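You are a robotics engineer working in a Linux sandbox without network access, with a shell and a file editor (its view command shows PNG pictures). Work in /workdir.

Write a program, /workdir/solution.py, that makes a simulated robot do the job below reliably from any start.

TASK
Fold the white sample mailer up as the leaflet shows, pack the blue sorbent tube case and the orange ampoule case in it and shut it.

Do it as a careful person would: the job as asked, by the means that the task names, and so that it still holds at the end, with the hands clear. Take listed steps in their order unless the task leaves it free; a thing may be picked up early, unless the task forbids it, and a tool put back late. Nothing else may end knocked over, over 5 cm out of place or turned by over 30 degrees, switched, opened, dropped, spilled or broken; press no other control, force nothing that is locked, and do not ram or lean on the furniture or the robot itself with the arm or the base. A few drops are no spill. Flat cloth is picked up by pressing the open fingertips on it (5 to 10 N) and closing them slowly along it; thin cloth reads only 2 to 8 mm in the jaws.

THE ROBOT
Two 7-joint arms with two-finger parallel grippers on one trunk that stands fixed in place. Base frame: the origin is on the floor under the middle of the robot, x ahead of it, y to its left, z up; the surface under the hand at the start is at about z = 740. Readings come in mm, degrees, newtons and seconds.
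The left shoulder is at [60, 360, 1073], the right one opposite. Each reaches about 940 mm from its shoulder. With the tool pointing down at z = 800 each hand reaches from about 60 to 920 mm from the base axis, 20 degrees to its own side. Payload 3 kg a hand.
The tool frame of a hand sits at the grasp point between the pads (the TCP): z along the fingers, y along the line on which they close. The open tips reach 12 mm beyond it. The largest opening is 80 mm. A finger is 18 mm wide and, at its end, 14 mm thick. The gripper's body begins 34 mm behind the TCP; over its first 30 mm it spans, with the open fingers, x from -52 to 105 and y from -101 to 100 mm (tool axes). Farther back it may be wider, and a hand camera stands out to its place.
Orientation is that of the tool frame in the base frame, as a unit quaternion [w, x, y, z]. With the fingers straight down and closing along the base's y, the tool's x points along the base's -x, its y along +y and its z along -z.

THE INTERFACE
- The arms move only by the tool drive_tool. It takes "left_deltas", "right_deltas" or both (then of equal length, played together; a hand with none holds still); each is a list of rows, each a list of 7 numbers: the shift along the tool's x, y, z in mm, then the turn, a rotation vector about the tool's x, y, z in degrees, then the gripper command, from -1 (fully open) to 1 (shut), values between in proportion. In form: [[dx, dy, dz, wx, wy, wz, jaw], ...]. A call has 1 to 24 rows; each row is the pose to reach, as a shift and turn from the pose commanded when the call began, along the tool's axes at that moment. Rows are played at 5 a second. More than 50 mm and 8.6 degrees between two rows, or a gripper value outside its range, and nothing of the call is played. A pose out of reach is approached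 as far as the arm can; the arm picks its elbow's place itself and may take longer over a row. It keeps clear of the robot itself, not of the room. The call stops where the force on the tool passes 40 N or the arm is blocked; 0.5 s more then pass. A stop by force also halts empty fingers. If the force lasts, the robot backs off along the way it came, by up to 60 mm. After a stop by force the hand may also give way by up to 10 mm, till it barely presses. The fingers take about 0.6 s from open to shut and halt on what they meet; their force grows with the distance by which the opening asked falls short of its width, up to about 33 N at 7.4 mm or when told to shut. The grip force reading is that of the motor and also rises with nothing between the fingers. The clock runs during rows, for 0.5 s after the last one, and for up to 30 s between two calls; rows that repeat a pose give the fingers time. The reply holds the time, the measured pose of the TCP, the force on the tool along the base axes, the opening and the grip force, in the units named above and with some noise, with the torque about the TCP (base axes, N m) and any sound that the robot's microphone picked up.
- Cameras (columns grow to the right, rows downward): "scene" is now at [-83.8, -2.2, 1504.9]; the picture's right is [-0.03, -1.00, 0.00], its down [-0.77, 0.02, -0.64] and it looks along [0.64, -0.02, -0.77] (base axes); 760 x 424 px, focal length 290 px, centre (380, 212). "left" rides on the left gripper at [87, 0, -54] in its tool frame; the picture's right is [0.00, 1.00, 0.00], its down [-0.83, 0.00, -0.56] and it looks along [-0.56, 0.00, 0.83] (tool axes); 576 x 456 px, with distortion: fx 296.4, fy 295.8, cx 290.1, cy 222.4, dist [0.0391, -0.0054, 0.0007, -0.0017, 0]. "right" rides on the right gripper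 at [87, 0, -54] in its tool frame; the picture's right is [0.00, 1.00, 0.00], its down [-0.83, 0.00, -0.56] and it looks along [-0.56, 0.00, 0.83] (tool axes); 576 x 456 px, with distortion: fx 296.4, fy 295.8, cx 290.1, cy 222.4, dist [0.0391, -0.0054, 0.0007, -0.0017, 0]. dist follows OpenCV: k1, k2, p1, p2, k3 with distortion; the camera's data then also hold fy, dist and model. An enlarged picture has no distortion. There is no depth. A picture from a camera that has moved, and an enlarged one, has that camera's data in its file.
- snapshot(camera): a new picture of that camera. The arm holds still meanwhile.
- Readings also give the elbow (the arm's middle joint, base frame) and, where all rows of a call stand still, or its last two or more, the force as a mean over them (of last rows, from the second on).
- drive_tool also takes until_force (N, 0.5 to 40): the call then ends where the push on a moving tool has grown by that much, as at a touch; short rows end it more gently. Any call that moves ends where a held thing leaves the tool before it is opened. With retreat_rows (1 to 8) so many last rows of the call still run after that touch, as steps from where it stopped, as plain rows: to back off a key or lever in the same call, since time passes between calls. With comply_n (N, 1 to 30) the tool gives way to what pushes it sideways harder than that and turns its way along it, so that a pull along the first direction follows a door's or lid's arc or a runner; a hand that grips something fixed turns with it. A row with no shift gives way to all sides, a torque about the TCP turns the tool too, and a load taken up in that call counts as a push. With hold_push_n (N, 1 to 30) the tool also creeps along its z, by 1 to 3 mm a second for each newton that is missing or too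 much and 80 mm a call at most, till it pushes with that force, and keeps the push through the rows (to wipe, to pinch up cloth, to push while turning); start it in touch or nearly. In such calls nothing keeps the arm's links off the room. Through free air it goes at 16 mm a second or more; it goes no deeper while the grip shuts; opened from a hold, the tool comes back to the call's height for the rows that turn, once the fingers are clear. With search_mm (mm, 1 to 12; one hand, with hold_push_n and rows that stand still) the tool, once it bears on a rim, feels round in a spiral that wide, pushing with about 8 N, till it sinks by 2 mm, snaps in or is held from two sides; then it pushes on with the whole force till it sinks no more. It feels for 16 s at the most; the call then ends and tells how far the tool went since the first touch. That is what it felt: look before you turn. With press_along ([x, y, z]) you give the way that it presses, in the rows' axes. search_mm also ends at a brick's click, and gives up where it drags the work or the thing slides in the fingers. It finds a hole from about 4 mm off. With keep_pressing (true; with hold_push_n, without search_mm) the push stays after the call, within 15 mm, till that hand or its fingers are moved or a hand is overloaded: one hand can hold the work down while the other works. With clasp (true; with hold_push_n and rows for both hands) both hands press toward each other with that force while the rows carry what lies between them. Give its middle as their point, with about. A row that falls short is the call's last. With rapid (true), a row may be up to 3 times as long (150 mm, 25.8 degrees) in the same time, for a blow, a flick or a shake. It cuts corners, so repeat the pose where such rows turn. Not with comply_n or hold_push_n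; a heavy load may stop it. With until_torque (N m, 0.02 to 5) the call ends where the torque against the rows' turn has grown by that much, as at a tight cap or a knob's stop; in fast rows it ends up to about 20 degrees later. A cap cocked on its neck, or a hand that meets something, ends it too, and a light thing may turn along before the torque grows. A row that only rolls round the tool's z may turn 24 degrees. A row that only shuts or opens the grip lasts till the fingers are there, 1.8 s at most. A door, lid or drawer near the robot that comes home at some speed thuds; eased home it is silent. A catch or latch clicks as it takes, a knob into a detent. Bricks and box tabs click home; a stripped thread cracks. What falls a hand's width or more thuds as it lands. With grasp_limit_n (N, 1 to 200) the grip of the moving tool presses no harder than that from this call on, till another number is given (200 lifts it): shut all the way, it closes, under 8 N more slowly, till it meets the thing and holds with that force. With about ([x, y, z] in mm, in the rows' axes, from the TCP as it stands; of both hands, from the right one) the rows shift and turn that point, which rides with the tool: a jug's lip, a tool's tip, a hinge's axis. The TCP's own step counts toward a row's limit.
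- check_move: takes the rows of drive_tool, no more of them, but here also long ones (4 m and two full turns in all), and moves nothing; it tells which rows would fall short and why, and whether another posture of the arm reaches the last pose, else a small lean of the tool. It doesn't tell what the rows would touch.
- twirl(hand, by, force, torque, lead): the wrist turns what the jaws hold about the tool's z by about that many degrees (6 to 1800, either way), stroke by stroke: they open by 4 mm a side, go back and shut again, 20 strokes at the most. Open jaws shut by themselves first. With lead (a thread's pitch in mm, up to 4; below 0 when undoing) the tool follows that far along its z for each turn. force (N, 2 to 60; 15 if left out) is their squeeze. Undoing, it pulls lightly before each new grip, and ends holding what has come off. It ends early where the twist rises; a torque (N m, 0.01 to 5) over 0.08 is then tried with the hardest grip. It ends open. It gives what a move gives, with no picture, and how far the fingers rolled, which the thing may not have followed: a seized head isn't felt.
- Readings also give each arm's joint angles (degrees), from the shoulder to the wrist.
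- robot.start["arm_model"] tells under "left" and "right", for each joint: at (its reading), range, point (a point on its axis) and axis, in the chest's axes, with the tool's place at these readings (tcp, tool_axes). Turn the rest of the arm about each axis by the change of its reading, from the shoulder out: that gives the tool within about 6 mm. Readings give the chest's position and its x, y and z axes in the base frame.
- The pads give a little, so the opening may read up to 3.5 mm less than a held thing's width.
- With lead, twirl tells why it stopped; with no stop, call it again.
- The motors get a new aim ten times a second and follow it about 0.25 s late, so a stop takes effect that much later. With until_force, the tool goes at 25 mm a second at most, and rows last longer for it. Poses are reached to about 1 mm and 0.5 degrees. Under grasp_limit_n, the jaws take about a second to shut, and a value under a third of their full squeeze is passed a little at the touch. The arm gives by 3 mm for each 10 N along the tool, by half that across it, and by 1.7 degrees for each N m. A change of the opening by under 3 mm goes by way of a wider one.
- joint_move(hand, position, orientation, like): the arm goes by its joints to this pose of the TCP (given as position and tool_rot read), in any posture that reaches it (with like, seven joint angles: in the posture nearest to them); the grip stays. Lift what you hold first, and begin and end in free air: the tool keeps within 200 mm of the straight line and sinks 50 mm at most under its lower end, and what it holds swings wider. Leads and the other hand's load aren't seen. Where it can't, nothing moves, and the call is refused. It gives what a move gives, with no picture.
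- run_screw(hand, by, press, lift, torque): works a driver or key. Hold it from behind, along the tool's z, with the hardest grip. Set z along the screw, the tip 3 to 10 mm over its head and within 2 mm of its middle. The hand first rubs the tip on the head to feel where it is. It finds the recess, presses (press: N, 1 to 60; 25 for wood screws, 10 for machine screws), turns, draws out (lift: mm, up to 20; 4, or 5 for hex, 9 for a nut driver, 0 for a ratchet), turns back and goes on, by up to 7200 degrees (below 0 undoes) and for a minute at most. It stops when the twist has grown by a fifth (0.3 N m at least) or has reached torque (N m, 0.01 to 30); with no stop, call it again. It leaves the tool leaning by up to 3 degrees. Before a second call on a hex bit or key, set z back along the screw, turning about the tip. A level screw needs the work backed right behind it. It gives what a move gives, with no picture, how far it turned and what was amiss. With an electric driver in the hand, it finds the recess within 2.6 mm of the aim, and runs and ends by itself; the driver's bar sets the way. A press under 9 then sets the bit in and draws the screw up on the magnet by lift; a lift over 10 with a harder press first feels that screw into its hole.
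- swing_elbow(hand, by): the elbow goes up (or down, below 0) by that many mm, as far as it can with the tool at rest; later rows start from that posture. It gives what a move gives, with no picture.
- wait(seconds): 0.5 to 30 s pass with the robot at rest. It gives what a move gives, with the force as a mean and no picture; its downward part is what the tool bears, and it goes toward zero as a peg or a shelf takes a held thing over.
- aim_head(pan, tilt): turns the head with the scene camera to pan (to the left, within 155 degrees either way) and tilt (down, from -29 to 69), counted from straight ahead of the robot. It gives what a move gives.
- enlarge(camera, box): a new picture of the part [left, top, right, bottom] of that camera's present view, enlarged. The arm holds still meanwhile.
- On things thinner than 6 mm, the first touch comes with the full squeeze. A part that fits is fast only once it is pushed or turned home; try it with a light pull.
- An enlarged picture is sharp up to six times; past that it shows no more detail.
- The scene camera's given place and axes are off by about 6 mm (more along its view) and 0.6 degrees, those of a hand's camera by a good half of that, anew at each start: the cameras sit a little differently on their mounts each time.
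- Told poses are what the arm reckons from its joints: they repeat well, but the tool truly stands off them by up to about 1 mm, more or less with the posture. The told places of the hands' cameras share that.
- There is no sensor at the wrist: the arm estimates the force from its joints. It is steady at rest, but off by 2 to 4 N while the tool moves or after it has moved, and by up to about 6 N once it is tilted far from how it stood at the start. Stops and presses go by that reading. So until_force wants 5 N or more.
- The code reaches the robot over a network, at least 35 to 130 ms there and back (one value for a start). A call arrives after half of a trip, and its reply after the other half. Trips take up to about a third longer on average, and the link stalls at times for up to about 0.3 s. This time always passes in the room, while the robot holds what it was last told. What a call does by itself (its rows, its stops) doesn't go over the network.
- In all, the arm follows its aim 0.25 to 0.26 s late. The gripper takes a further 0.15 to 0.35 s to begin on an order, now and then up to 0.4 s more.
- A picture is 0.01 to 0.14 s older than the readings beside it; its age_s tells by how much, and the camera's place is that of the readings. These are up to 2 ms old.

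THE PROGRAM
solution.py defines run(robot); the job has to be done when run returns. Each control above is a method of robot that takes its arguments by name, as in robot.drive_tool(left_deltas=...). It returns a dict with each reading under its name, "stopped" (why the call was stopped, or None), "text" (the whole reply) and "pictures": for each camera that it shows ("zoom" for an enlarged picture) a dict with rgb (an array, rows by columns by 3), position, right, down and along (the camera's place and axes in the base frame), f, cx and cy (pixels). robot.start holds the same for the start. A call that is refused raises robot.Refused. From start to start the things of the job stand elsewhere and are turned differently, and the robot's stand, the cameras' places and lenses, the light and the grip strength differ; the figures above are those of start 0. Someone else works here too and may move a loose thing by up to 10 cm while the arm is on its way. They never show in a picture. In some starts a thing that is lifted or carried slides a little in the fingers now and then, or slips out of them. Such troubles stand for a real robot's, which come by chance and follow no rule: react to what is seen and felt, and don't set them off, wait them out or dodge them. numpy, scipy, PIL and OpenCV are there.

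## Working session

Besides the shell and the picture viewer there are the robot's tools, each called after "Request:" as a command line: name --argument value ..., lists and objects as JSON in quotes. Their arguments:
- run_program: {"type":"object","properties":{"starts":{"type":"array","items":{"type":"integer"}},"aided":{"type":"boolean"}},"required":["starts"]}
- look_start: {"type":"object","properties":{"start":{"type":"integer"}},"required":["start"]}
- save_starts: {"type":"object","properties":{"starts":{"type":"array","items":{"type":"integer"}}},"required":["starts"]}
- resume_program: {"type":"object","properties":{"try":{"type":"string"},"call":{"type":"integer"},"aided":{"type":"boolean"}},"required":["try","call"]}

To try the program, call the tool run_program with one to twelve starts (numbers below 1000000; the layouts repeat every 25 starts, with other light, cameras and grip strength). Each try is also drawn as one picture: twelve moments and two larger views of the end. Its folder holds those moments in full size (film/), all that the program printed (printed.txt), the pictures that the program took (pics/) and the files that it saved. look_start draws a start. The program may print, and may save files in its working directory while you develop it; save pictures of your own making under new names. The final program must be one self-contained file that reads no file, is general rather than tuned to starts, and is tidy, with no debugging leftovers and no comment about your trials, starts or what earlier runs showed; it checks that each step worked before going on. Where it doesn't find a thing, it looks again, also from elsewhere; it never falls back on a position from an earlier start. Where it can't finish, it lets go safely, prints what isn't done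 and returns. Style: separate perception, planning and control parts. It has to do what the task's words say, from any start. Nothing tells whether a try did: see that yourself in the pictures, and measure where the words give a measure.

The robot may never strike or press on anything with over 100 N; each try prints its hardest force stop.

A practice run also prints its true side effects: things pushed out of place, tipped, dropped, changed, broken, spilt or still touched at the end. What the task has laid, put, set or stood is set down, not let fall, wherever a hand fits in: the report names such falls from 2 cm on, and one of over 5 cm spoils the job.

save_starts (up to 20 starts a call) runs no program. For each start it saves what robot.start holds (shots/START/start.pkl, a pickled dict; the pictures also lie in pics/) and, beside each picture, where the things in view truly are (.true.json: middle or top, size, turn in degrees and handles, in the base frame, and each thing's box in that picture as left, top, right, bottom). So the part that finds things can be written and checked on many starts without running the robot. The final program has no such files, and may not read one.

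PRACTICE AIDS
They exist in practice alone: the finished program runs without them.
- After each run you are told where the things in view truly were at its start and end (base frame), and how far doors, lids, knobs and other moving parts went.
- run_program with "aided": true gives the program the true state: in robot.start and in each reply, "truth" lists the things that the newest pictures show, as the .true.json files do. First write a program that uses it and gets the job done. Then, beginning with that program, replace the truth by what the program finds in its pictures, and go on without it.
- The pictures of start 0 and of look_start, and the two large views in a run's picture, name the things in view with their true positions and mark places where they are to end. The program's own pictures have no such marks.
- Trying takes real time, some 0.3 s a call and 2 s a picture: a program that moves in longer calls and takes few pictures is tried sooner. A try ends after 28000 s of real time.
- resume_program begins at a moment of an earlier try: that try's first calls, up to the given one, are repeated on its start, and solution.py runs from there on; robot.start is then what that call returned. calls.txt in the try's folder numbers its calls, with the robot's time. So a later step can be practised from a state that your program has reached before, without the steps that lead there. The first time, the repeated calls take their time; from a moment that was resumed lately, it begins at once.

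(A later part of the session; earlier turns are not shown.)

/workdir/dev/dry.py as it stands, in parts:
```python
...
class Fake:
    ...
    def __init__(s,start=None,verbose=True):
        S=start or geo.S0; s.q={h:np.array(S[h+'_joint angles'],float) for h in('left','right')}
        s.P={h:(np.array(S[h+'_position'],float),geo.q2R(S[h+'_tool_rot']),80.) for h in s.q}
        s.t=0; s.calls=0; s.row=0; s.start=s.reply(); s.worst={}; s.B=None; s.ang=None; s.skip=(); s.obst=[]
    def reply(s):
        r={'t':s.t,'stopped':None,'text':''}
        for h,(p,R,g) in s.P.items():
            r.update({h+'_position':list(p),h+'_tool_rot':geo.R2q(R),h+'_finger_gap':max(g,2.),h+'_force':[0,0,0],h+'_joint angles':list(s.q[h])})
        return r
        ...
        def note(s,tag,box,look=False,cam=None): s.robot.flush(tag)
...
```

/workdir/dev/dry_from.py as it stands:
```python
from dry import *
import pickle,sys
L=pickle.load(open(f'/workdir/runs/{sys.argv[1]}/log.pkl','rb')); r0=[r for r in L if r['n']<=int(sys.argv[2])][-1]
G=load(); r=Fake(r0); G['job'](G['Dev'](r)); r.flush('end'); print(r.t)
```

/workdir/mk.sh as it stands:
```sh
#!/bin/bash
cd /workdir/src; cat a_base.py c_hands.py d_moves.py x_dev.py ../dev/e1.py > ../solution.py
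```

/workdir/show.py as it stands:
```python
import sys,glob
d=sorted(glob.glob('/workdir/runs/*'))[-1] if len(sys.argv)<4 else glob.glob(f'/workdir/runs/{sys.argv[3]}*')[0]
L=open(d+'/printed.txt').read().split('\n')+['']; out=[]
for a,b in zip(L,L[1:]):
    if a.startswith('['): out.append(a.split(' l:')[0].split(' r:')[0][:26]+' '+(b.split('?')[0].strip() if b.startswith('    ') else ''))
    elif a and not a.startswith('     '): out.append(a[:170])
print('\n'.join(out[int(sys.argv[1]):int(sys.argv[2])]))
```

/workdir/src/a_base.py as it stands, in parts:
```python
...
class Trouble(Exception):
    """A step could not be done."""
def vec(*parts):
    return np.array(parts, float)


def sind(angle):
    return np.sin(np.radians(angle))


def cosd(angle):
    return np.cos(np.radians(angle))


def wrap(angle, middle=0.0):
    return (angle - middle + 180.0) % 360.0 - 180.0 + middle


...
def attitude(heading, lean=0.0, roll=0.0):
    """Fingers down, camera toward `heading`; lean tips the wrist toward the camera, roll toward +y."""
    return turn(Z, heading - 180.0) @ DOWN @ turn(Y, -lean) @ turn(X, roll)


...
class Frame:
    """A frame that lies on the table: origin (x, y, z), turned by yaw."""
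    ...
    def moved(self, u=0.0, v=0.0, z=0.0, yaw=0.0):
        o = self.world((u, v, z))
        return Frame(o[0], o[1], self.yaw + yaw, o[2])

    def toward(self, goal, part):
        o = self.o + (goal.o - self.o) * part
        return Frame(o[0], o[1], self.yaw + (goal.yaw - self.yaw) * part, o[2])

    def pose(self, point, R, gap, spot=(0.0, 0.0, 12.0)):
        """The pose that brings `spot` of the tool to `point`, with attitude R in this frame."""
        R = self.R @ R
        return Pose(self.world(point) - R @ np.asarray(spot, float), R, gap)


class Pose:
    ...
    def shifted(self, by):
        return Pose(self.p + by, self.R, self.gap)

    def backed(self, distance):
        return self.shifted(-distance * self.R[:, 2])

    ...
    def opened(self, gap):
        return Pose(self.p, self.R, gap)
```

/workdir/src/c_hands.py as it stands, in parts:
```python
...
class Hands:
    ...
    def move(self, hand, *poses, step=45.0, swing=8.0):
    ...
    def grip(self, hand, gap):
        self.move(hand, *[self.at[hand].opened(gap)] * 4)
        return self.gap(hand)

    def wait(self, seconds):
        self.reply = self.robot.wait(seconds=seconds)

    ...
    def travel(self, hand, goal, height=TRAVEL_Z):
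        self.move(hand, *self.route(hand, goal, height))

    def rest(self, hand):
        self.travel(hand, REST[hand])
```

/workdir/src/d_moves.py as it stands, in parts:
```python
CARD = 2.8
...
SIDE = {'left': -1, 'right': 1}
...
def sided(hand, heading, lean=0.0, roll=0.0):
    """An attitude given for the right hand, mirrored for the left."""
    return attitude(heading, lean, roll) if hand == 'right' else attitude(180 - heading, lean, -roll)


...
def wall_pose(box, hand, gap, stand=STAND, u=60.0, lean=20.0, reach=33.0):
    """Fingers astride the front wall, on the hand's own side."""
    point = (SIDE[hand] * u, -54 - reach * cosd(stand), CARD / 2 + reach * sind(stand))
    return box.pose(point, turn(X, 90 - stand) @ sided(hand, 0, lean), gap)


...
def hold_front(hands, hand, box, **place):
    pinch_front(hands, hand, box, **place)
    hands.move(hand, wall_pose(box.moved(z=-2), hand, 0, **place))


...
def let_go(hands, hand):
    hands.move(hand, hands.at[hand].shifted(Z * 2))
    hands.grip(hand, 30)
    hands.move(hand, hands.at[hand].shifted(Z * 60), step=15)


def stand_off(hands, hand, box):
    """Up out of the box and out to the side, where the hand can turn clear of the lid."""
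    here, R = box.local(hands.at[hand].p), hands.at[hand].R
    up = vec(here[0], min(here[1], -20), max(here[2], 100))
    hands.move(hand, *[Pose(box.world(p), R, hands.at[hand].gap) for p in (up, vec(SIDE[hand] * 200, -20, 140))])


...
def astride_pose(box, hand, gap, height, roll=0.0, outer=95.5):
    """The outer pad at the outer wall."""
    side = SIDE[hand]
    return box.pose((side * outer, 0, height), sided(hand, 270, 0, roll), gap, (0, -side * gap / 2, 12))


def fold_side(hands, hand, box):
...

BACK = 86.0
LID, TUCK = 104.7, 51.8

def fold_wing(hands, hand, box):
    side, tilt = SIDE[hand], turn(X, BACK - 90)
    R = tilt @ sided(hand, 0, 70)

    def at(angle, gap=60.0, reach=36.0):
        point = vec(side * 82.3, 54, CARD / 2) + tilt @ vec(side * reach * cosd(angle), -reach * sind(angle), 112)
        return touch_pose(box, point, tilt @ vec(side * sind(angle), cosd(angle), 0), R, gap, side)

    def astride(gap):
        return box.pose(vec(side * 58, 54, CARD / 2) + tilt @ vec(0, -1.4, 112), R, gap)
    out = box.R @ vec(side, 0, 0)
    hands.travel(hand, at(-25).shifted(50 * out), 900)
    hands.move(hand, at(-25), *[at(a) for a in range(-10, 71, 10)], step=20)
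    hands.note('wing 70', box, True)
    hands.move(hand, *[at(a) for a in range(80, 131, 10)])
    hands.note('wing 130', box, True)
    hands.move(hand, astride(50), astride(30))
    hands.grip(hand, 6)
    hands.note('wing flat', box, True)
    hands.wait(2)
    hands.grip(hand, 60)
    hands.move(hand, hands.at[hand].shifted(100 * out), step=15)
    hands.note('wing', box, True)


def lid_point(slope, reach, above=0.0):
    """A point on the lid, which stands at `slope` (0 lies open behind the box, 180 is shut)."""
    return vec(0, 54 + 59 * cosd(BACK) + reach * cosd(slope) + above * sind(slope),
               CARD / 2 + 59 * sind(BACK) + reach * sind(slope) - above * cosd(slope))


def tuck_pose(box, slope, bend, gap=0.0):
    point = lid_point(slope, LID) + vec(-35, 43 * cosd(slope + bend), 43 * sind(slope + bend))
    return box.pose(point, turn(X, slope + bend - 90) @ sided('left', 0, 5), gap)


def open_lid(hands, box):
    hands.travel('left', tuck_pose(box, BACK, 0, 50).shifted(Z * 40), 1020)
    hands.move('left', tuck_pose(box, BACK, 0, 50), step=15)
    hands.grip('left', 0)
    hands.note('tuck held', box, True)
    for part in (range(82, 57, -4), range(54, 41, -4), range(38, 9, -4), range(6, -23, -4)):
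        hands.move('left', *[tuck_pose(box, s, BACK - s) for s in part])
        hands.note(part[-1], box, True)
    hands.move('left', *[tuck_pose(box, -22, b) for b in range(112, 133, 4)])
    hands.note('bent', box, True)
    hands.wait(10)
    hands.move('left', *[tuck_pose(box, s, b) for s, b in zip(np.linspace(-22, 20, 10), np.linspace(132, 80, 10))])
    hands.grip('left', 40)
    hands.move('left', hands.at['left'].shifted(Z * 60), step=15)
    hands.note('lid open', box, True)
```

```bash
cd /workdir && python3 mont.py 5 380 $(for i in $(seq 0 24); do ls shots/$i/pics/*scene.png | head -1; done); cat mont.py; cat dev/arm.py
```

```text
import sys,glob
from PIL import Image, ImageDraw
# usage: mont.py cols width files...
cols=int(sys.argv[1]); w=int(sys.argv[2]); fs=sys.argv[3:]
ims=[Image.open(f).convert('RGB') for f in fs]
ims=[i.resize((w,int(i.height*w/i.width)),Image.LANCZOS) for i in ims]
h=max(i.height for i in ims)
M=Image.new('RGB',(cols*w,h*((len(ims)+cols-1)//cols)))
for k,(i,f) in enumerate(zip(ims,fs)):
    ImageDraw.Draw(i).text((3,3),f.split('/')[-1][:-4],fill=(255,255,0))
    M.paste(i,((k%cols)*w,(k//cols)*h))
M.save('/workdir/v.png')
import pickle,sys
exec(open('/workdir/dev/lib.py').read())
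S0=pickle.load(open('/workdir/shots/0/start.pkl','rb'))
class Arm:
    def __init__(s,h,S=S0):
        m=S['arm_model'][h]; s.h=h; s.at=A(*m['at']); s.lim=np.array(m['range']); s.pt=np.array(m['point'])+S['chest position']; s.ax=np.array([unit(a) for a in m['axis']])
        s.tcp=np.array(m['tcp'])+S['chest position']; s.R=np.array(m['tool_axes']).T
    def fk(s,q):
        R=np.eye(3); t=np.zeros(3); P=[];Ax=[]
        for p,a,d in zip(s.pt,s.ax,np.radians(q-s.at)):
            P.append(R@p+t); Ax.append(R@a)
            r=cv2.Rodrigues(a*d)[0]; t=t+R@(p-r@p); R=R@r
        return R@s.tcp+t,R@s.R,np.array(P),np.array(Ax)
    def ik(s,p,R,q,it=60,w=0.02):
        q=np.array(q,float); mid=s.lim.mean(1); span=s.lim[:,1]-s.lim[:,0]
        for i in range(it):
            t,Rt,P,Ax=s.fk(q); e=np.r_[(p-t)/300,cv2.Rodrigues(R@Rt.T)[0].ravel()]
            Jm=np.r_[np.cross(Ax,t-P).T/300,Ax.T]
            Ji=Jm.T@np.linalg.inv(Jm@Jm.T+1e-4*np.eye(6))
            x=(q-mid)/span*2
            gq=np.sign(x)*np.maximum(np.abs(x)-0.8,0)*2; gq[2]+=np.radians(q[2])*0.5
            dq=Ji@e-(np.eye(7)-Ji@Jm)@gq*(i<it-4)
            dq*=min(1,0.3/np.abs(dq).max())
            q=np.clip(q+np.degrees(dq),s.lim[:,0]+2,s.lim[:,1]-2)
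        t,Rt,P,Ax=s.fk(q)
        return q,np.linalg.norm(p-t)+3*np.degrees(np.linalg.norm(cv2.Rodrigues(R@Rt.T)[0])),P
if __name__=='__main__':
    a=Arm('right')
    for y in (-100,-200,-300):
      for x in (350,500):
        q=a.at
        for al in (120,90,60,30,0):
            c=A(x,y,741); d=A(-np.cos(np.radians(al)),0,np.sin(np.radians(al)))
            R=frame(-d,np.cross(-d,-Y)); p=c+d*45
            q,e,P=a.ik(p,R,q); 
            if al in(120,0): print(x,y,al,R[:,0],q,round(e,1),'elbow',P[3],'wrist',P[5])
```

View /workdir/v.png

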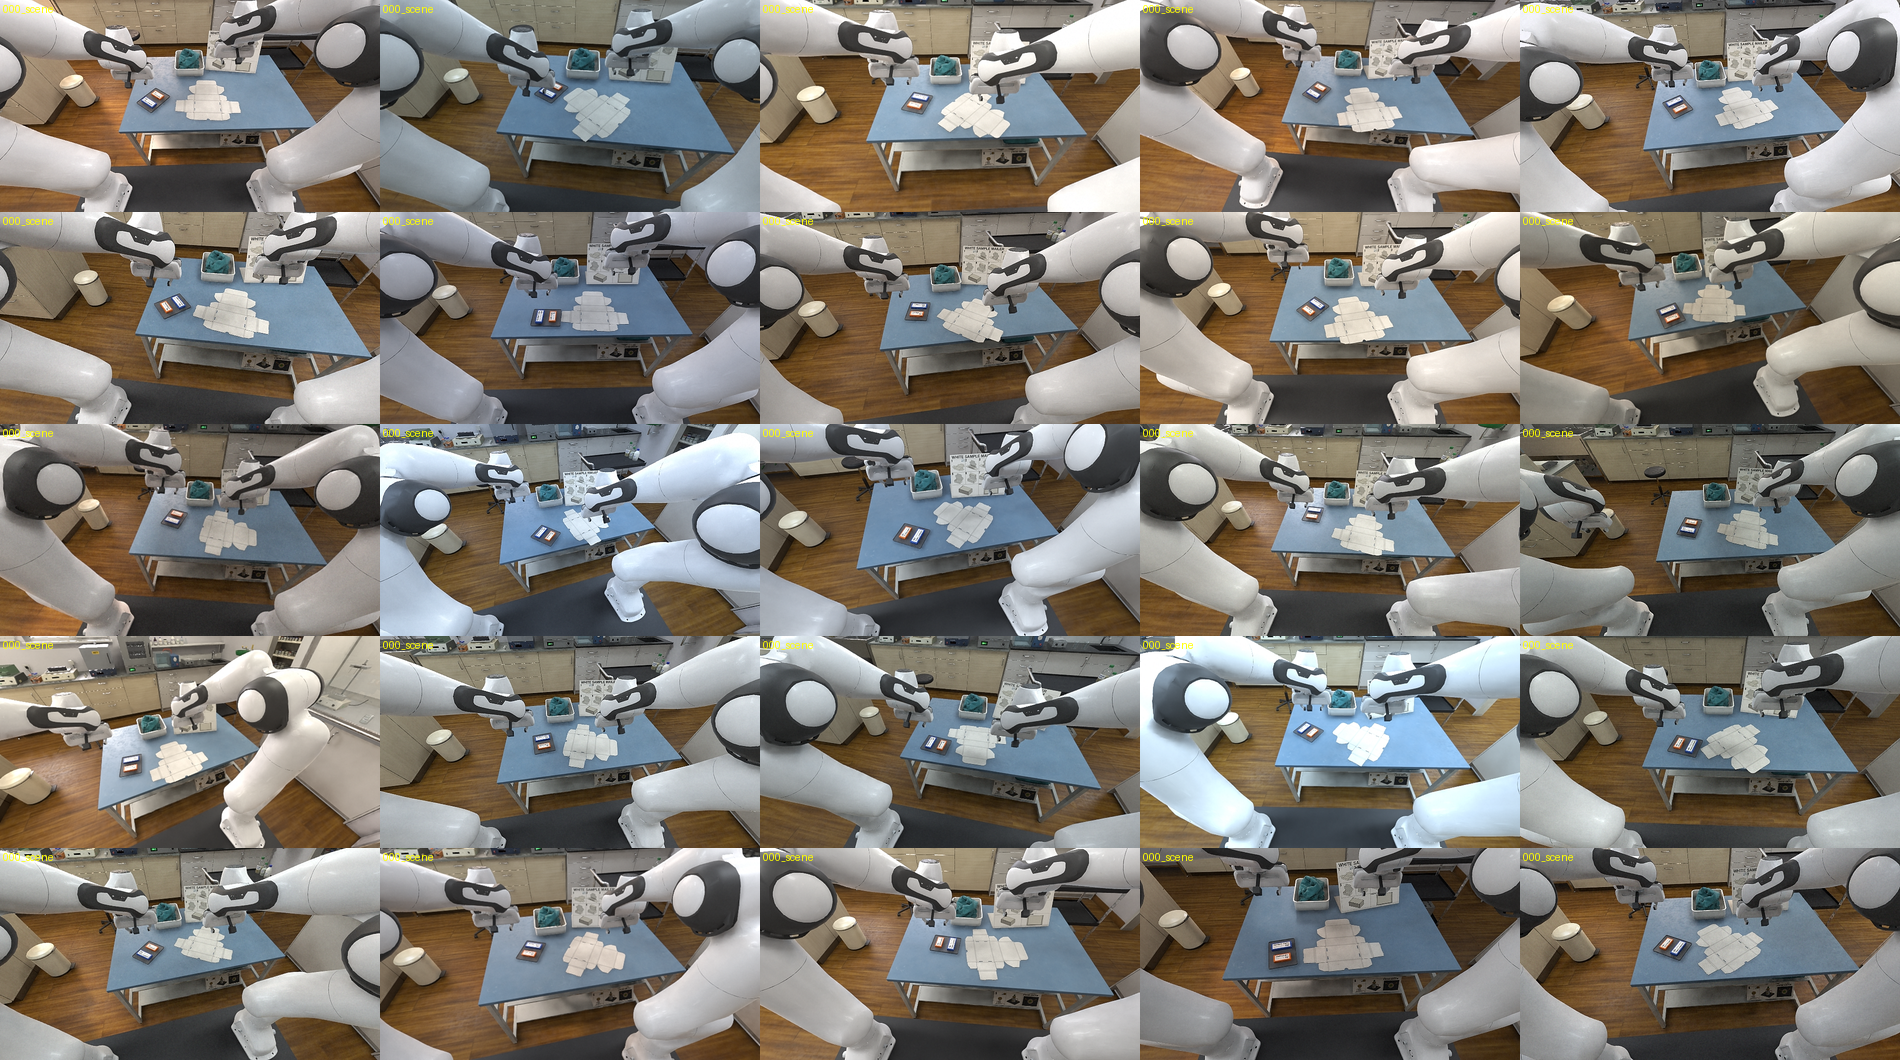

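```bash
cd /workdir && python3 - <<'E'
s=open('src/d_moves.py').read()
s=s.replace("vec(-35, 43 * cosd","vec(35, 43 * cosd").replace("@ sided('left', 0, 5), gap)","@ sided('right', 0, 5), gap)")
i=s.index('def open_lid'); s=s[:i]+s[i:].replace("'left'","'right'")
open('src/d_moves.py','w').write(s)
E
cat > dev/e1.py <<'E'
def job(H):
    H.B=S=Frame(600,-200,-90)
    H.at['right']=wall_pose(S.moved(z=-2),'right',0)
    H.at['left']=astride_pose(S,'left',9,8,0,94.8).opened(34).shifted(Z*20)
    A=H.robot.ang=dict(F=88,B=86,rbe=87,lbe=90,rfe=87,lfe=90,lo=90,lt=90,li=90); H.robot.B=S
    H.move('left',H.at['left'].shifted(Z*60),step=15)
    stand_off(H,'left',S); H.robot.skip=('lw',)
    fold_wing(H,'left',S); A['lw']=95; H.robot.skip=()
    let_go(H,'right')
    stand_off(H,'right',S)
    hold_front(H,'left',S,u=42,lean=0)
    H.note('changed',S,True)
    H.robot.skip=('ro','rt','ri','rfe','rbe')
    fold_side(H,'right',S); A.update(ro=90,rt=90,ri=90); H.robot.skip=('rw',)
    fold_wing(H,'right',S); A['rw']=95; H.robot.skip=('L','T','lw','rw')
    open_lid(H,S)
    H.rest('right')
    H.note('end',S,True)
E
./mk.sh; python3 dev/dry_from.py 039_start0 15
```

```text
wing flat #7 t=15 l:card=-0(f+2-L #7.0)
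changed #17 t=34 r:card=-2(f-2-F #10.0) l:card=-2(f+2-F #17.0)
under #21 t=44 l:card=1(body-lw #20.2)
down #22 t=45 l:card=-2(f+2-F #22.2)
50 #26 t=55 hands=12(l7/body #26.4)
flat #28 t=58 hands=-3(top/body #28.3) arms=-26( #28.3)
down #29 t=60 hands=-8(top/knob #29.7) arms=-47( #29.5)
shut #31 t=64 hands=-8(top/knob #30.0) arms=-39( #30.0)
open #32 t=65 hands=-2(top/body #32.0) arms=-27( #32.0)
pressed #33 t=68 hands=-2(top/body #33.0) arms=-28( #33.7)
wing 70 #37 t=78 hands=-8(l7/body #35.0) arms=-29( #34.0)
wing flat #40 t=82 r:card=-0(f-2-L #40.0)
bent #50 t=104 arms=-53( #50.5) r:armcard=-5(T #50.5)
lid open #53 t=120 arms=-53( #51.0) r:armcard=-5(T #51.0)
124.19999999999996
```

```bash
cd /workdir && python3 - <<'E'
s=open('src/d_moves.py').read()
s=s.replace('''def fold_wing(''','''def flank_pose(box, hand, gap):
    """Fingers astride the front end of a finished side wall."""
    return box.pose((SIDE[hand] * 89.8, -32, 42), sided(hand, 270, 25), gap)


def hold_flank(hands, hand, box):
    hands.travel(hand, flank_pose(box, hand, 40).backed(50), 960)
    hands.move(hand, flank_pose(box, hand, 40), step=15)
    if not 6.0 < hands.grip(hand, 0) < 12.0:
        raise Trouble('the side wall is not in the fingers')
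    hands.move(hand, flank_pose(box.moved(z=-2), hand, 0))


def fold_wing(''')
open('src/d_moves.py','w').write(s)
E
cat > dev/e1.py <<'E'
def job(H):
    H.B=S=Frame(600,-200,-90)
    H.at['right']=wall_pose(S.moved(z=-2),'right',0)
    H.at['left']=astride_pose(S,'left',9,8,0,94.8).opened(34).shifted(Z*20)
    A=H.robot.ang=dict(F=88,B=86,rbe=87,lbe=90,rfe=87,lfe=90,lo=90,lt=90,li=90); H.robot.B=S
    H.move('left',H.at['left'].shifted(Z*60),step=15)
    stand_off(H,'left',S)
    let_go(H,'right')
    stand_off(H,'right',S)
    hold_front(H,'left',S)
    H.note('changed',S,True)
    H.robot.skip=('ro','rt','ri','rfe','rbe')
    fold_side(H,'right',S); A.update(ro=90,rt=90,ri=90); H.robot.skip=('rw',)
    fold_wing(H,'right',S); A['rw']=95; H.robot.skip=()
    let_go(H,'left')
    stand_off(H,'left',S)
    hold_flank(H,'right',S); H.robot.skip=('lw',)
    H.note('changed',S,True)
    fold_wing(H,'left',S); A['lw']=95; H.robot.skip=()
    let_go(H,'right')
    stand_off(H,'right',S)
    hold_flank(H,'left',S); 
    H.note('changed',S,True)
    H.robot.skip=('L','T','lw','rw')
    open_lid(H,S)
    H.rest('right')
    H.note('end',S,True)
E
./mk.sh; python3 dev/dry_from.py 039_start0 15
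```

```text
changed #10 t=17 l:card=-2(f+2-F #10.0) r:card=-2(f-2-F #3.0)
under #14 t=27 l:card=-1(f-2-F #13.0)
down #15 t=29 l:card=-2(f+2-F #15.2)
wing flat #33 t=66 r:card=-0(f-2-L #33.0)Traceback (most recent call last):
  File "/workdir/dev/dry_from.py", line 4, in <module>
    G=load(); r=Fake(r0); G['job'](G['Dev'](r)); r.flush('end'); print(r.t)
                          ~~~~~~~~^^^^^^^^^^^^^
  File "<string>", line 662, in job
  File "<string>", line 538, in hold_flank
Trouble: the side wall is not in the fingers
```

```bash
cd /workdir && sed -i "s/h+'_finger_gap':max(g,2.)/h+'_finger_gap':max(g,9. if s.B is not None and abs(s.B.local(p)[0])>80 else 2.)/; s/s.t=0; s.calls=0; s.row=0; s.start=s.reply(); s.worst={}; s.B=None;/s.B=None; s.t=0; s.calls=0; s.row=0; s.start=s.reply(); s.worst={};/" dev/dry.py && python3 dev/dry_from.py 039_start0 15
```

```text
changed #10 t=17 l:card=-2(f+2-F #10.0) r:card=-2(f-2-F #3.0)
under #14 t=27 l:card=-1(f-2-F #13.0)
down #15 t=29 l:card=-2(f+2-F #15.2)
wing flat #33 t=66 r:card=-0(f-2-L #33.0)
changed #43 t=85 l:card=-2(f+2-F #36.0) r:joint=11(q7 [ -19   29   17  130 -114    7  108] #43.0) r:card=-2(f-2-ro #43.0)
wing flat #48 t=96 l:card=-0(f+2-L #48.0)
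changed #58 t=115 r:joint=12(q7 [ -18   28   17  130 -114    6  107] #52.3) r:card=0(f-2-ro #51.0) l:card=-3(f-2-li #58.0)
bent #66 t=132 r:armcard=-5(T #66.5)
lid open #69 t=148 r:armcard=-5(T #67.0)
152.0
```

```bash
cd /workdir && python3 - <<'E'
s=open('src/d_moves.py').read()
s=s.replace("return box.pose((SIDE[hand] * 89.8, -32, 42), sided(hand, 270, 25), gap)","return box.pose((SIDE[hand] * 89.8, -32 if hand == 'left' else -38, 42), sided(hand, 270, 25 if hand == 'left' else 10), gap)")
s=s.replace("flank_pose(box, hand, 40).backed(50)","flank_pose(box, hand, 40).shifted(Z * 50)")
open('src/d_moves.py','w').write(s)
E
./mk.sh; python3 dev/dry_from.py 039_start0 15
```

```text
changed #10 t=17 l:card=-2(f+2-F #10.0) r:card=-2(f-2-F #3.0)
under #14 t=27 l:card=-1(f-2-F #13.0)
down #15 t=29 l:card=-2(f+2-F #15.2)
wing flat #33 t=66 r:card=-0(f-2-L #33.0)
changed #43 t=86 l:card=-2(f+2-F #36.0) r:card=3(f-2-ro #43.0)
wing flat #48 t=96 l:card=-0(f+2-L #48.0)
changed #58 t=115 l:card=-3(f-2-li #58.0)
bent #66 t=132 r:armcard=-5(T #66.5)
lid open #69 t=148 r:armcard=-5(T #67.0)
152.0
```

Request:
resume_program --try "039_start0" --call 183 --aided true

```text
start 0: the program ran to its end; ended at 497 s after 104 calls; force stops 0; side effects: sample mailer left side is still touched; sample mailer left inner is still touched; picture: runs/040_start0/film.png
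truly, at the start (base frame, mm): white sample mailer middle [546.0, -134.0, 741.0], turned -93.0 degrees; blue sorbent tube case middle [584.0, 268.0, 752.0], turned 52.0 degrees; white sample mailer inside top [550.0, -134.0, 743.0], turned -93.0 degrees; orange ampoule case middle [650.0, 215.0, 752.0], turned 52.0 degrees; grey post tray middle [617.0, 242.0, 744.0], turned 52.0 degrees; white sample mailer right back ear middle [621.0, -252.0, 741.0], turned to 0.0 degrees (shut 90.0, open 0.0); white sample mailer right outer wall middle [538.0, -257.0, 741.0], turned to -0.0 degrees (shut 90.0, open 0.0); white sample mailer right wall top middle [536.0, -290.0, 741.0], turned to 0.0 degrees (shut 90.0, open 0.0); white sample mailer right lid wing middle [705.0, -247.0, 741.0], turned to 0.0 degrees (shut 90.0, open 0.0); white sample mailer right inner wall middle [534.0, -322.0, 741.0], turned to 0.0 degrees (shut 90.0, open 0.0); white sample mailer back wall middle [629.0, -139.0, 741.0], turned to -0.0 degrees (shut 90.0, open 0.0); white sample mailer left inner wall middle [557.0, 54.0, 741.0], turned to 0.0 degrees (shut 90.0, open 0.0); white sample mailer right front ear middle [457.0, -242.0, 741.0], turned to -0.0 degrees (shut 90.0, open 0.0); white sample mailer lid middle [711.0, -144.0, 741.0], turned to -0.0 degrees (shut 90.0, open 0.0); white sample mailer left wall top middle [555.0, 22.0, 741.0], turned to 0.0 degrees (shut 90.0, open 0.0); white sample mailer front wall middle [462.0, -129.0, 741.0], turned to 0.0 degrees (shut 90.0, open 0.0)
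truly, at the end (base frame, mm): white sample mailer middle [599.0, -201.0, 742.0], turned -90.0 degrees; blue sorbent tube case middle [584.0, 268.0, 752.0], turned 52.0 degrees; white sample mailer inside top [603.0, -201.0, 743.0], turned -90.0 degrees; orange ampoule case middle [650.0, 215.0, 752.0], turned 52.0 degrees; white sample mailer left front ear middle [568.0, -111.0, 771.0], turned to 89.5 degrees (shut 90.0, open 0.0); white sample mailer left wall top middle [599.0, -111.0, 801.0], turned to 88.2 degrees (shut 90.0, open 0.0); white sample mailer left inner wall middle [599.0, -114.0, 772.0], turned to 92.3 degrees (shut 90.0, open 0.0); white sample mailer left outer wall middle [599.0, -107.0, 771.0], turned to 89.7 degrees (shut 90.0, open 0.0); white sample mailer front wall middle [544.0, -201.0, 771.0], turned to 87.6 degrees (shut 90.0, open 0.0); white sample mailer back wall middle [654.0, -201.0, 771.0], turned to 88.8 degrees (shut 90.0, open 0.0); white sample mailer left lid wing middle [697.0, -122.0, 838.0], turned to 99.0 degrees (shut 90.0, open 0.0); white sample mailer lid middle [704.0, -201.0, 818.0], turned to -69.4 degrees (shut 90.0, open 0.0); white sample mailer right inner wall middle [599.0, -287.0, 772.0], turned to 90.9 degrees (shut 90.0, open 0.0); white sample mailer right front ear middle [568.0, -291.0, 771.0], turned to 89.4 degrees (shut 90.0, open 0.0); white sample mailer right wall top middle [599.0, -291.0, 801.0], turned to 88.4 degrees (shut 90.0, open 0.0); white sample mailer right outer wall middle [599.0, -294.0, 771.0], turned to 89.5 degrees (shut 90.0, open 0.0)
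truly, parts that move: white sample mailer right back ear turns from 90 (shut) to 0 (open) degrees: 0 at the start, 0 to 90.1 on the way, 89.5 at the end; white sample mailer right outer wall turns from 90 (shut) to 0 (open) degrees: -0 at the start, -0 to 90.4 on the way, 89.5 at the end; white sample mailer right wall top turns from 90 (shut) to 0 (open) degrees: 0 at the start, 0 to 98.1 on the way, 88.4 at the end; white sample mailer right lid wing turns from 90 (shut) to 0 (open) degrees: 0 at the start, -0.2 to 172 on the way, 98.9 at the end; white sample mailer right inner wall turns from 90 (shut) to 0 (open) degrees: 0 at the start, 0 to 101.1 on the way, 90.9 at the end; white sample mailer back wall turns from 90 (shut) to 0 (open) degrees: -0 at the start, -0 to 91.3 on the way, 88.8 at the end; white sample mailer left inner wall turns from 90 (shut) to 0 (open) degrees: 0 at the start, 0 to 103.5 on the way, 92.3 at the end; white sample mailer right front ear turns from 90 (shut) to 0 (open) degrees: -0 at the start, -0 to 90.1 on the way, 89.4 at the end
.0 z1 tilt1 F=88 rfe=90 lbe=89 rbe=90 lt=88 li=91 ro=90 rt=89 ri=91 lw=130 rw=99 ?B,T,lfe,lo
[69] wing flat t=436 l:e[ 0.2 -0.3  0.1] F[-3.  -0.1  2.4] g6.6 r:e[ 0.5 -0.2  1.9] F[0.1 0.4 4.4] g9.3
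      box [-0.1  0. ] 0.0 z1 tilt0 F=88 rfe=90 lbe=89 rbe=90 lt=88 ro=90 rt=89 ri=91 lw=172 rw=99 ?B,lfe,lo,li
[73] wing t=443 l:e[ 1.7 -0.8  0.3] F[-0.3 -0.2  1.1] g59.6 r:e[ 0.5 -0.2  1.9] F[-0.2  1.6  4.6] g9.3
      box [-0.2 -0.2] 0.0 z0 tilt0 F=88 rfe=90 lbe=89 rbe=90 lo=90 lt=88 li=91 ro=90 rt=89 ri=91 lw=99 rw=99 ?B,L,T,lfe
[82] changed t=458 l:e[ 0.4 -0.1  1.3] F[0.  1.7 2.4] g9.3 r:e[ 0.6 -0.1 -0.1] F[-0.1  0.1  1.6] g30.4
      box [ 0.8 -1. ] 0.0 z1 tilt0 F=88 B=86 lfe=90 rfe=89 lbe=89 lo=90 lt=88 li=92 ro=90 rt=88 ri=91 rw=99 ?T,rbe,lw
[86] tuck held t=466 l:e[ 0.6 -0.3  1.2] F[-1.2 -0.1  6.2] g9.3 r:e[ 0.5 -0.2 -1.1] F[0.2 0.7 0. ] g2.1
      box [ 1.1 -1. ] 0.0 z0 tilt0 F=88 B=86 lfe=90 rfe=89 lbe=90 lo=90 lt=88 li=92 rt=88 ri=91 rw=99 ?rbe,ro,lw
[88] 58 t=468 l:e[ 0.6 -0.2  1.3] F[-0.5  0.3  5.6] g9.3 r:e[-0.1  0.8  1.5] F[-0.6 -0.7  6.5] g2.5
      box [ 0.8 -1. ] 0.0 z0 tilt0 F=88 B=84 L=-22 T=19 lfe=90 rfe=89 lbe=89 lo=90 lt=88 li=92 ri=91 lw=99 rw=99 ?rbe,ro,rt
[90] 42 t=469 l:e[ 0.6 -0.2  1.2] F[-0.4  0.6  4.6] g9.3 r:e[-0.1  0.5  2.3] F[1.1 2.4 7.1] g2.3
      box [ 0.8 -1. ] 0.0 z0 tilt0 F=88 B=84 L=-39 T=38 lfe=90 rfe=89 lbe=89 lo=90 lt=88 li=92 ri=91 lw=99 rw=99 ?rbe,ro,rt
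[92] 10 t=471 l:e[ 0.5 -0.4  1.2] F[-1.2  1.5  5.3] g9.3 r:e[0.6 1.1 1.3] F[-0.4  2.9  3.9] g2.2
      box [ 0.8 -1. ] 0.0 z0 tilt0 F=88 B=84 L=-72 T=74 lfe=90 lbe=89 rbe=89 lo=90 lt=88 li=92 ri=91 lw=99 rw=99 ?rfe,ro,rt
[94] -22 t=474 l:e[ 0.3 -0.6  1.3] F[-2.4  0.4  6.8] g9.3 r:e[ 0.9  0.6 -0.4] F[1.  4.  3.2] g2.1
      box [ 0.6 -1.8] 0.0 z0 tilt0 F=88 B=84 L=-105 T=107 lfe=90 lbe=90 rbe=89 lo=90 lt=88 li=92 rt=88 ri=91 rw=99 ?rfe,ro,lw
[96] bent t=476 l:e[ 0.5 -1.7  1.1] F[-2.2 -2.   7.8] g9.3 r:e[1.8 2.8 2.8] F[ 1.1 10.   6.8] g4.3
      box [ 0.5 -4. ] -0.6 z0 tilt0 F=88 B=91 L=-113 T=116 lfe=90 lbe=90 rbe=90 lo=90 lt=88 li=92 rt=88 ri=91 rw=99 ?rfe,ro,lw
[101] lid open t=492 l:e[ 0.4 -0.   1.1] F[-0.8  3.8  4.9] g9.3 r:e[ 0.1 -0.3 -2.2] F[-1.2  0.9 -0.8] g40.1
      box [ 0.8 -0.3] 0.0 z0 tilt0 F=88 B=89 L=-69 T=69 lfe=90 rfe=89 lbe=90 lo=90 lt=88 li=92 ri=91 lw=99 rw=99 ?rbe,ro,rt
[103] end t=496 l:e[ 0.5 -0.3  1. ] F[-0.5  2.1  4.3] g9.3
      box [ 0.8 -1. ] 0.0 z0 tilt0 F=88 B=89 L=-69 lfe=90 rfe=89 lbe=90 lo=90 lt=88 li=92 ro=90 rt=88 ri=91 lw=99 ?T,rbe,rw
```

```bash
cd /workdir; python3 show.py 0 70 | cut -c1-200; grep '>' runs/040_start0/printed.txt; tail -8 runs/040_start0/calls.txt; ls runs/040_start0/pics/*.png | tail -9
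```

```text
[10] changed t=353 box [0. 0.] 0.0 z1 tilt0 F=88 B=86 lfe=89 rfe=87 lbe=89 lo=90 lt=88 li=91 rt=1
[16] under t=363 box [-2.2  0. ] -0.4 z28 tilt7 F=88 B=86 lfe=89 rfe=87 lbe=89 rbe=85 lo=90 lt=88 li=91
[18] down t=365 box [0.2 0.8] 0.0 z1 tilt0 F=88 B=86 lfe=89 rfe=87 lbe=89 rbe=85 lo=90 lt=88 li=91 ro=10 rt=6 ri=5
[20] 62 t=367 box [0. 1.] 0.0 z1 tilt0 F=88 B=86 lfe=89 rfe=87 lbe=89 rbe=85 lo=90 lt=88 li=91 ro=56 rt=8 ri=7
[22] spun t=370 box [0.4 0.2] -0.5 z1 tilt0 F=88 B=86 lfe=89 rfe=87 lbe=89 rbe=85 lo=90 lt=88 li=91 ro=58 rt=5 ri=4
[24] 90 t=372 box [0.  0.2] 0.0 z1 tilt0 F=88 lfe=89 rfe=89 lbe=89 rbe=89 lo=90 lt=88 li=91 ro=86 rt=5 ri=4
[26] 50 t=374 box [-0.5  1. ] 0.0 z1 tilt0 F=88 lfe=89 rfe=90 lbe=89 rbe=90 lo=90 lt=88 li=91 ro=90 rt=38 ri=13
[29] flat t=377 box [-0.6  1. ] 0.0 z0 tilt0 F=88 B=86 lfe=89 rfe=90 lbe=89 rbe=90 lo=90 lt=88 li=91 ro=90 rt=80 ri=10
[31] down t=380 box [0.4 0.2] -0.5 z1 tilt0 F=88 B=86 lfe=89 rfe=90 lbe=89 rbe=90 lo=90 lt=88 li=91 ro=90 rt=98 ri=41
   > 34 heard: click, click
[34] shut t=384 box [ 0.2 -0. ] 0.0 z0 tilt0 F=88 B=86 lfe=89 rfe=90 lbe=89 rbe=90 lo=90 lt=88 li=91 ro=90 rt=80 ri=100
[36] open t=386 box [0.2 0.2] 0.0 z1 tilt0 F=88 B=86 lfe=89 rfe=90 lbe=89 rbe=89 lo=90 lt=88 li=91 ro=90 rt=80 ri=99
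[38] pressed t=388 box [0.2 0.2] 0.0 z1 tilt0 F=88 B=86 lfe=89 rfe=89 lbe=89 rbe=89 lo=90 lt=88 li=91 ro=90 rt=89 ri=90
[43] wing 70 t=398 box [-0.8  0.8] 0.0 z1 tilt0 F=88 B=88 L=6 lfe=89 lbe=89 rbe=89 lo=90 lt=88 li=91 ro=90 rt=89 ri=90 rw=60
[45] wing 130 t=400 box [-1.4  2. ] 0.6 z1 tilt0 F=88 B=88 lfe=89 lbe=90 rbe=90 lo=90 lt=88 li=91 ro=90 rt=89 ri=90 rw=128
[48] wing flat t=404 box [-0.7  1. ] 0.0 z1 tilt0 F=88 L=-1 lfe=89 lbe=89 rbe=89 lo=90 lt=88 li=91 ro=90 rt=89 ri=90 rw=172
[52] wing t=410 box [0.  0.2] 0.0 z1 tilt0 F=88 B=87 lfe=89 rfe=89 lbe=89 rbe=89 lo=90 lt=88 li=91 ro=90 rt=89 ri=90 rw=99
[61] changed t=425 box [-0.6 -0.8] 0.5 z1 tilt0 F=88 B=87 L=-1 rfe=90 rbe=90 lo=90 lt=88 ro=90 rt=89 ri=91 rw=99
[64] wing 70 t=431 box [ 0.2 -0. ] 0.0 z1 tilt0 F=88 rfe=90 lbe=89 rbe=90 lo=90 lt=88 li=91 ro=90 rt=89 ri=91 lw=62 rw=99
[66] wing 130 t=433 box [ 0.3 -0. ] 0.0 z1 tilt1 F=88 rfe=90 lbe=89 rbe=90 lt=88 li=91 ro=90 rt=89 ri=91 lw=130 rw=99
[69] wing flat t=436 box [-0.1  0. ] 0.0 z1 tilt0 F=88 rfe=90 lbe=89 rbe=90 lt=88 ro=90 rt=89 ri=91 lw=172 rw=99
[73] wing t=443 box [-0.2 -0.2] 0.0 z0 tilt0 F=88 rfe=90 lbe=89 rbe=90 lo=90 lt=88 li=91 ro=90 rt=89 ri=91 lw=99 rw=99
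[82] changed t=458 box [ 0.8 -1. ] 0.0 z1 tilt0 F=88 B=86 lfe=90 rfe=89 lbe=89 lo=90 lt=88 li=92 ro=90 rt=88 ri=91 rw=99
[86] tuck held t=466 box [ 1.1 -1. ] 0.0 z0 tilt0 F=88 B=86 lfe=90 rfe=89 lbe=90 lo=90 lt=88 li=92 rt=88 ri=91 rw=99
[88] 58 t=468 box [ 0.8 -1. ] 0.0 z0 tilt0 F=88 B=84 L=-22 T=19 lfe=90 rfe=89 lbe=89 lo=90 lt=88 li=92 ri=91 lw=99 rw=99
[90] 42 t=469 box [ 0.8 -1. ] 0.0 z0 tilt0 F=88 B=84 L=-39 T=38 lfe=90 rfe=89 lbe=89 lo=90 lt=88 li=92 ri=91 lw=99 rw=99
[92] 10 t=471 box [ 0.8 -1. ] 0.0 z0 tilt0 F=88 B=84 L=-72 T=74 lfe=90 lbe=89 rbe=89 lo=90 lt=88 li=92 ri=91 lw=99 rw=99
[94] -22 t=474 box [ 0.6 -1.8] 0.0 z0 tilt0 F=88 B=84 L=-105 T=107 lfe=90 lbe=90 rbe=89 lo=90 lt=88 li=92 rt=88 ri=91 rw=99
[96] bent t=476 box [ 0.5 -4. ] -0.6 z0 tilt0 F=88 B=91 L=-113 T=116 lfe=90 lbe=90 rbe=90 lo=90 lt=88 li=92 rt=88 ri=91 rw=99
[101] lid open t=492 box [ 0.8 -0.3] 0.0 z0 tilt0 F=88 B=89 L=-69 T=69 lfe=90 rfe=89 lbe=90 lo=90 lt=88 li=92 ri=91 lw=99 rw=99
[103] end t=496 box [ 0.8 -1. ] 0.0 z0 tilt0 F=88 B=89 L=-69 lfe=90 rfe=89 lbe=90 lo=90 lt=88 li=92 ro=90 rt=88 ri=91 lw=99
   > 34 heard: click, click
280 475.7 s enlarge
281 486.3 s wait
282 488.9 s drive_tool
283 490.9 s drive_tool
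284 492.3 s drive_tool
285 492.4 s enlarge
286 496.4 s drive_tool
287 496.5 s enlarge
runs/040_start0/pics/309_zoom.png
runs/040_start0/pics/314_zoom.png
runs/040_start0/pics/316_zoom.png
runs/040_start0/pics/318_zoom.png
runs/040_start0/pics/320_zoom.png
runs/040_start0/pics/322_zoom.png
runs/040_start0/pics/324_zoom.png
runs/040_start0/pics/330_zoom.png
runs/040_start0/pics/332_zoom.png
```

```bash
cd /workdir && python3 mont.py 3 500 $(ls runs/040_start0/pics/*.png | tail -6)
```

```text
(no output)
```

View /workdir/v.png

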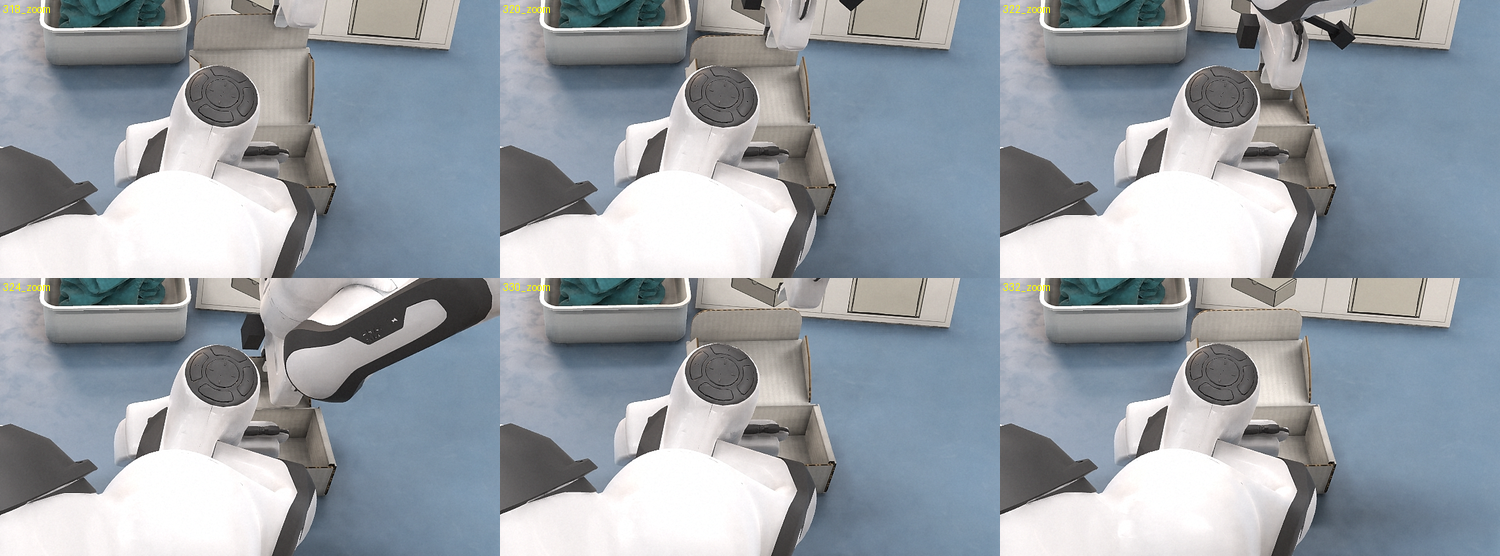

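```bash
cd /workdir && python3 - <<'E'
s=open('src/d_moves.py').read()
s=s.replace("return box.pose((SIDE[hand] * 89.8, -32 if hand == 'left' else -38, 42), sided(hand, 270, 25 if hand == 'left' else 10), gap)","return box.pose((SIDE[hand] * 89.8, -32, 42), sided(hand, 270, 25), gap)")
s=s.replace("BACK = 86.0","BACK = 87.0")
i=s.index("    hands.move('right', *[tuck_pose(box, -22, b) for b in range(112, 133, 4)])")
s=s[:i]+'''    hands.wait(15)
    hands.move('right', *[tuck_pose(box, s, b) for s, b in zip(np.linspace(-22, 20, 10), np.linspace(108, 68, 10))])
    hands.grip('right', 40)
    hands.move('right', hands.at['right'].shifted(Z * 60), step=15)
    hands.note('lid open', box, True)


def carry_by_flank(hands, box, goal):
    count = int(max(abs(goal.yaw - box.yaw) / 5, np.linalg.norm(goal.o - box.o) / 15)) + 1
    frames = [box.toward(goal, k / count).moved(z=1) for k in range(count + 1)]
    hands.move('left', *[flank_pose(frame, 'left', 0) for frame in (*frames, goal.moved(z=-2))])


def pack(hands, box, case, width, level):
    heading = wrap(case.yaw, 180) if abs(wrap(case.yaw, 180) - 180) < 90 else wrap(case.yaw + 180, 180)
    grasp = case.pose((0, 0, 10.5), attitude(heading - case.yaw), width + 22)
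    hands.travel('left', grasp.shifted(Z * 30), 900)
    hands.move('left', grasp, step=10)
    hands.grip('left', 0)
    hands.note('picked', box)
    place = box.pose((0, 4, max(23.0, level + 10)), sided('left', 0, 0, 7), 0)
    hands.move('left', hands.at['left'].shifted(Z * 30), step=10)
    hands.travel('left', place.shifted(Z * 70), 860)
    hands.move('left', place, place, step=10)
    hands.note('in', box, True)
    hands.grip('left', width + 8)
    hands.note('let go', box, True)
    hands.move('left', hands.at['left'].shifted(Z * 70), step=15)


def press_flank(hands, box):
    pose = box.pose((-94.6, 0, 61.9), sided('left', 0, 40), 64, (1, 0, 12))
    into = box.R @ vec(sind(20), 0, -cosd(20))
    hands.travel('left', pose.shifted(-25 * into), 900)
    hands.move('left', pose.shifted(7 * into), step=5)


def lid_pose(box, point, gap):
    """The tip of the rear finger at `point`, the other finger `gap` before it."""
    return box.pose(point + vec(-15, 0, 0), sided('right', 0), gap, (0, -gap / 2, 12))


def shut_lid(hands, box):
    def behind(slope):
        return lid_pose(box, lid_point(slope, LID) + vec(0, 1.4, np.interp(slope, (20, 40, 60, 90), (14, 0, -15, -20))), 80)

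    def on(slope, reach, front=None):
        point = lid_point(slope, reach, CARD / 2)
        return lid_pose(box, point, 80 if front is None else point[1] - front)
    first = behind(20).shifted(box.R @ vec(0, 28, 0))
    hands.travel('right', first.shifted(Z * 55), 930)
    hands.move('right', first, step=15)
    hands.note('behind', box, True)
    hands.move('right', *[behind(s) for s in range(20, 51, 5)], step=12)
    hands.note(50, box, True)
    hands.move('right', *[behind(s) for s in range(55, 91, 5)])
    hands.note(90, box, True)
    hands.move('right', *[on(s, np.interp(s, (90, 120, 140, 148), (85, 80, 70, 66))) for s in range(94, 149, 6)])
    hands.note(148, box, True)
    hands.move('right', *[on(148, r, f) for r, f in zip(np.linspace(66, 55, 9), np.linspace(-80, -39, 9))], *[on(148, 55, -39)] * 2)
    hands.note('tucked', box, True)
    hands.move('right', *[on(s, 55, np.interp(s, (148, 155, 164), (-39, -42, -46))) for s in range(150, 165, 2)])
    hands.note(164, box, True)
    hands.move('right', *[on(164, 55, f) for f in (-56, -66, -76, -76)])
    hands.move('right', *[on(s, r) for s, r in zip(np.linspace(164, 176, 8), np.linspace(55, 92, 8))])
    hands.note(176, box, True)
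    hands.move('right', on(179, 92), on(182, 92), on(182, 92))
    hands.note(182, box, True)
    hands.wait(15)
    hands.move('right', hands.at['right'].shifted(Z * 30), step=5)
    hands.note('shut', box, True)
'''
open('src/d_moves.py','w').write(s)
E
cat > dev/e1.py <<'E'
def job(H):
    H.B=S=Frame(600,-200,-90)
    H.at['left']=flank_pose(S.moved(z=-2),'left',0)
    A=H.robot.ang=dict(F=88,B=88,rbe=90,lbe=90,rfe=90,lfe=90,lo=90,lt=90,li=90,ro=90,rt=90,ri=90,lw=99,rw=99,L=-68,T=69)
    H.B=P=Frame(590,-110,-90); H.robot.B=None; H.robot.ang=None
    carry_by_flank(H,S,P); H.robot.B=P; H.robot.ang=A
    let_go(H,'left')
    H.note('carried',P,True)
    pack(H,P,Frame(584,268,52),46,2.8)
    pack(H,P,Frame(650,215,52),44,18.8)
    H.note('packed',P,True)
    press_flank(H,P)
    H.note('press',P,True); H.robot.skip=('L','T','lw','rw')
    shut_lid(H,P)
    H.move('left',H.at['left'].backed(30),step=8)
    H.rest('right'); H.rest('left'); H.wait(10)
    H.note('end',P,True)
E
./mk.sh; python3 dev/dry_from.py 040_start0 103
```

```text
carried #4 t=6 l:card=0(f+2-lo #2.0)
in #10 t=22 l:card=2(body-F #10.6)
let go #11 t=24 l:card=0(f-2-F #11.0)
picked #16 t=35 l:card=2(f-2-F #12.0)
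let go #20 t=46 l:card=2(f-2-F #20.0)
114.1
```

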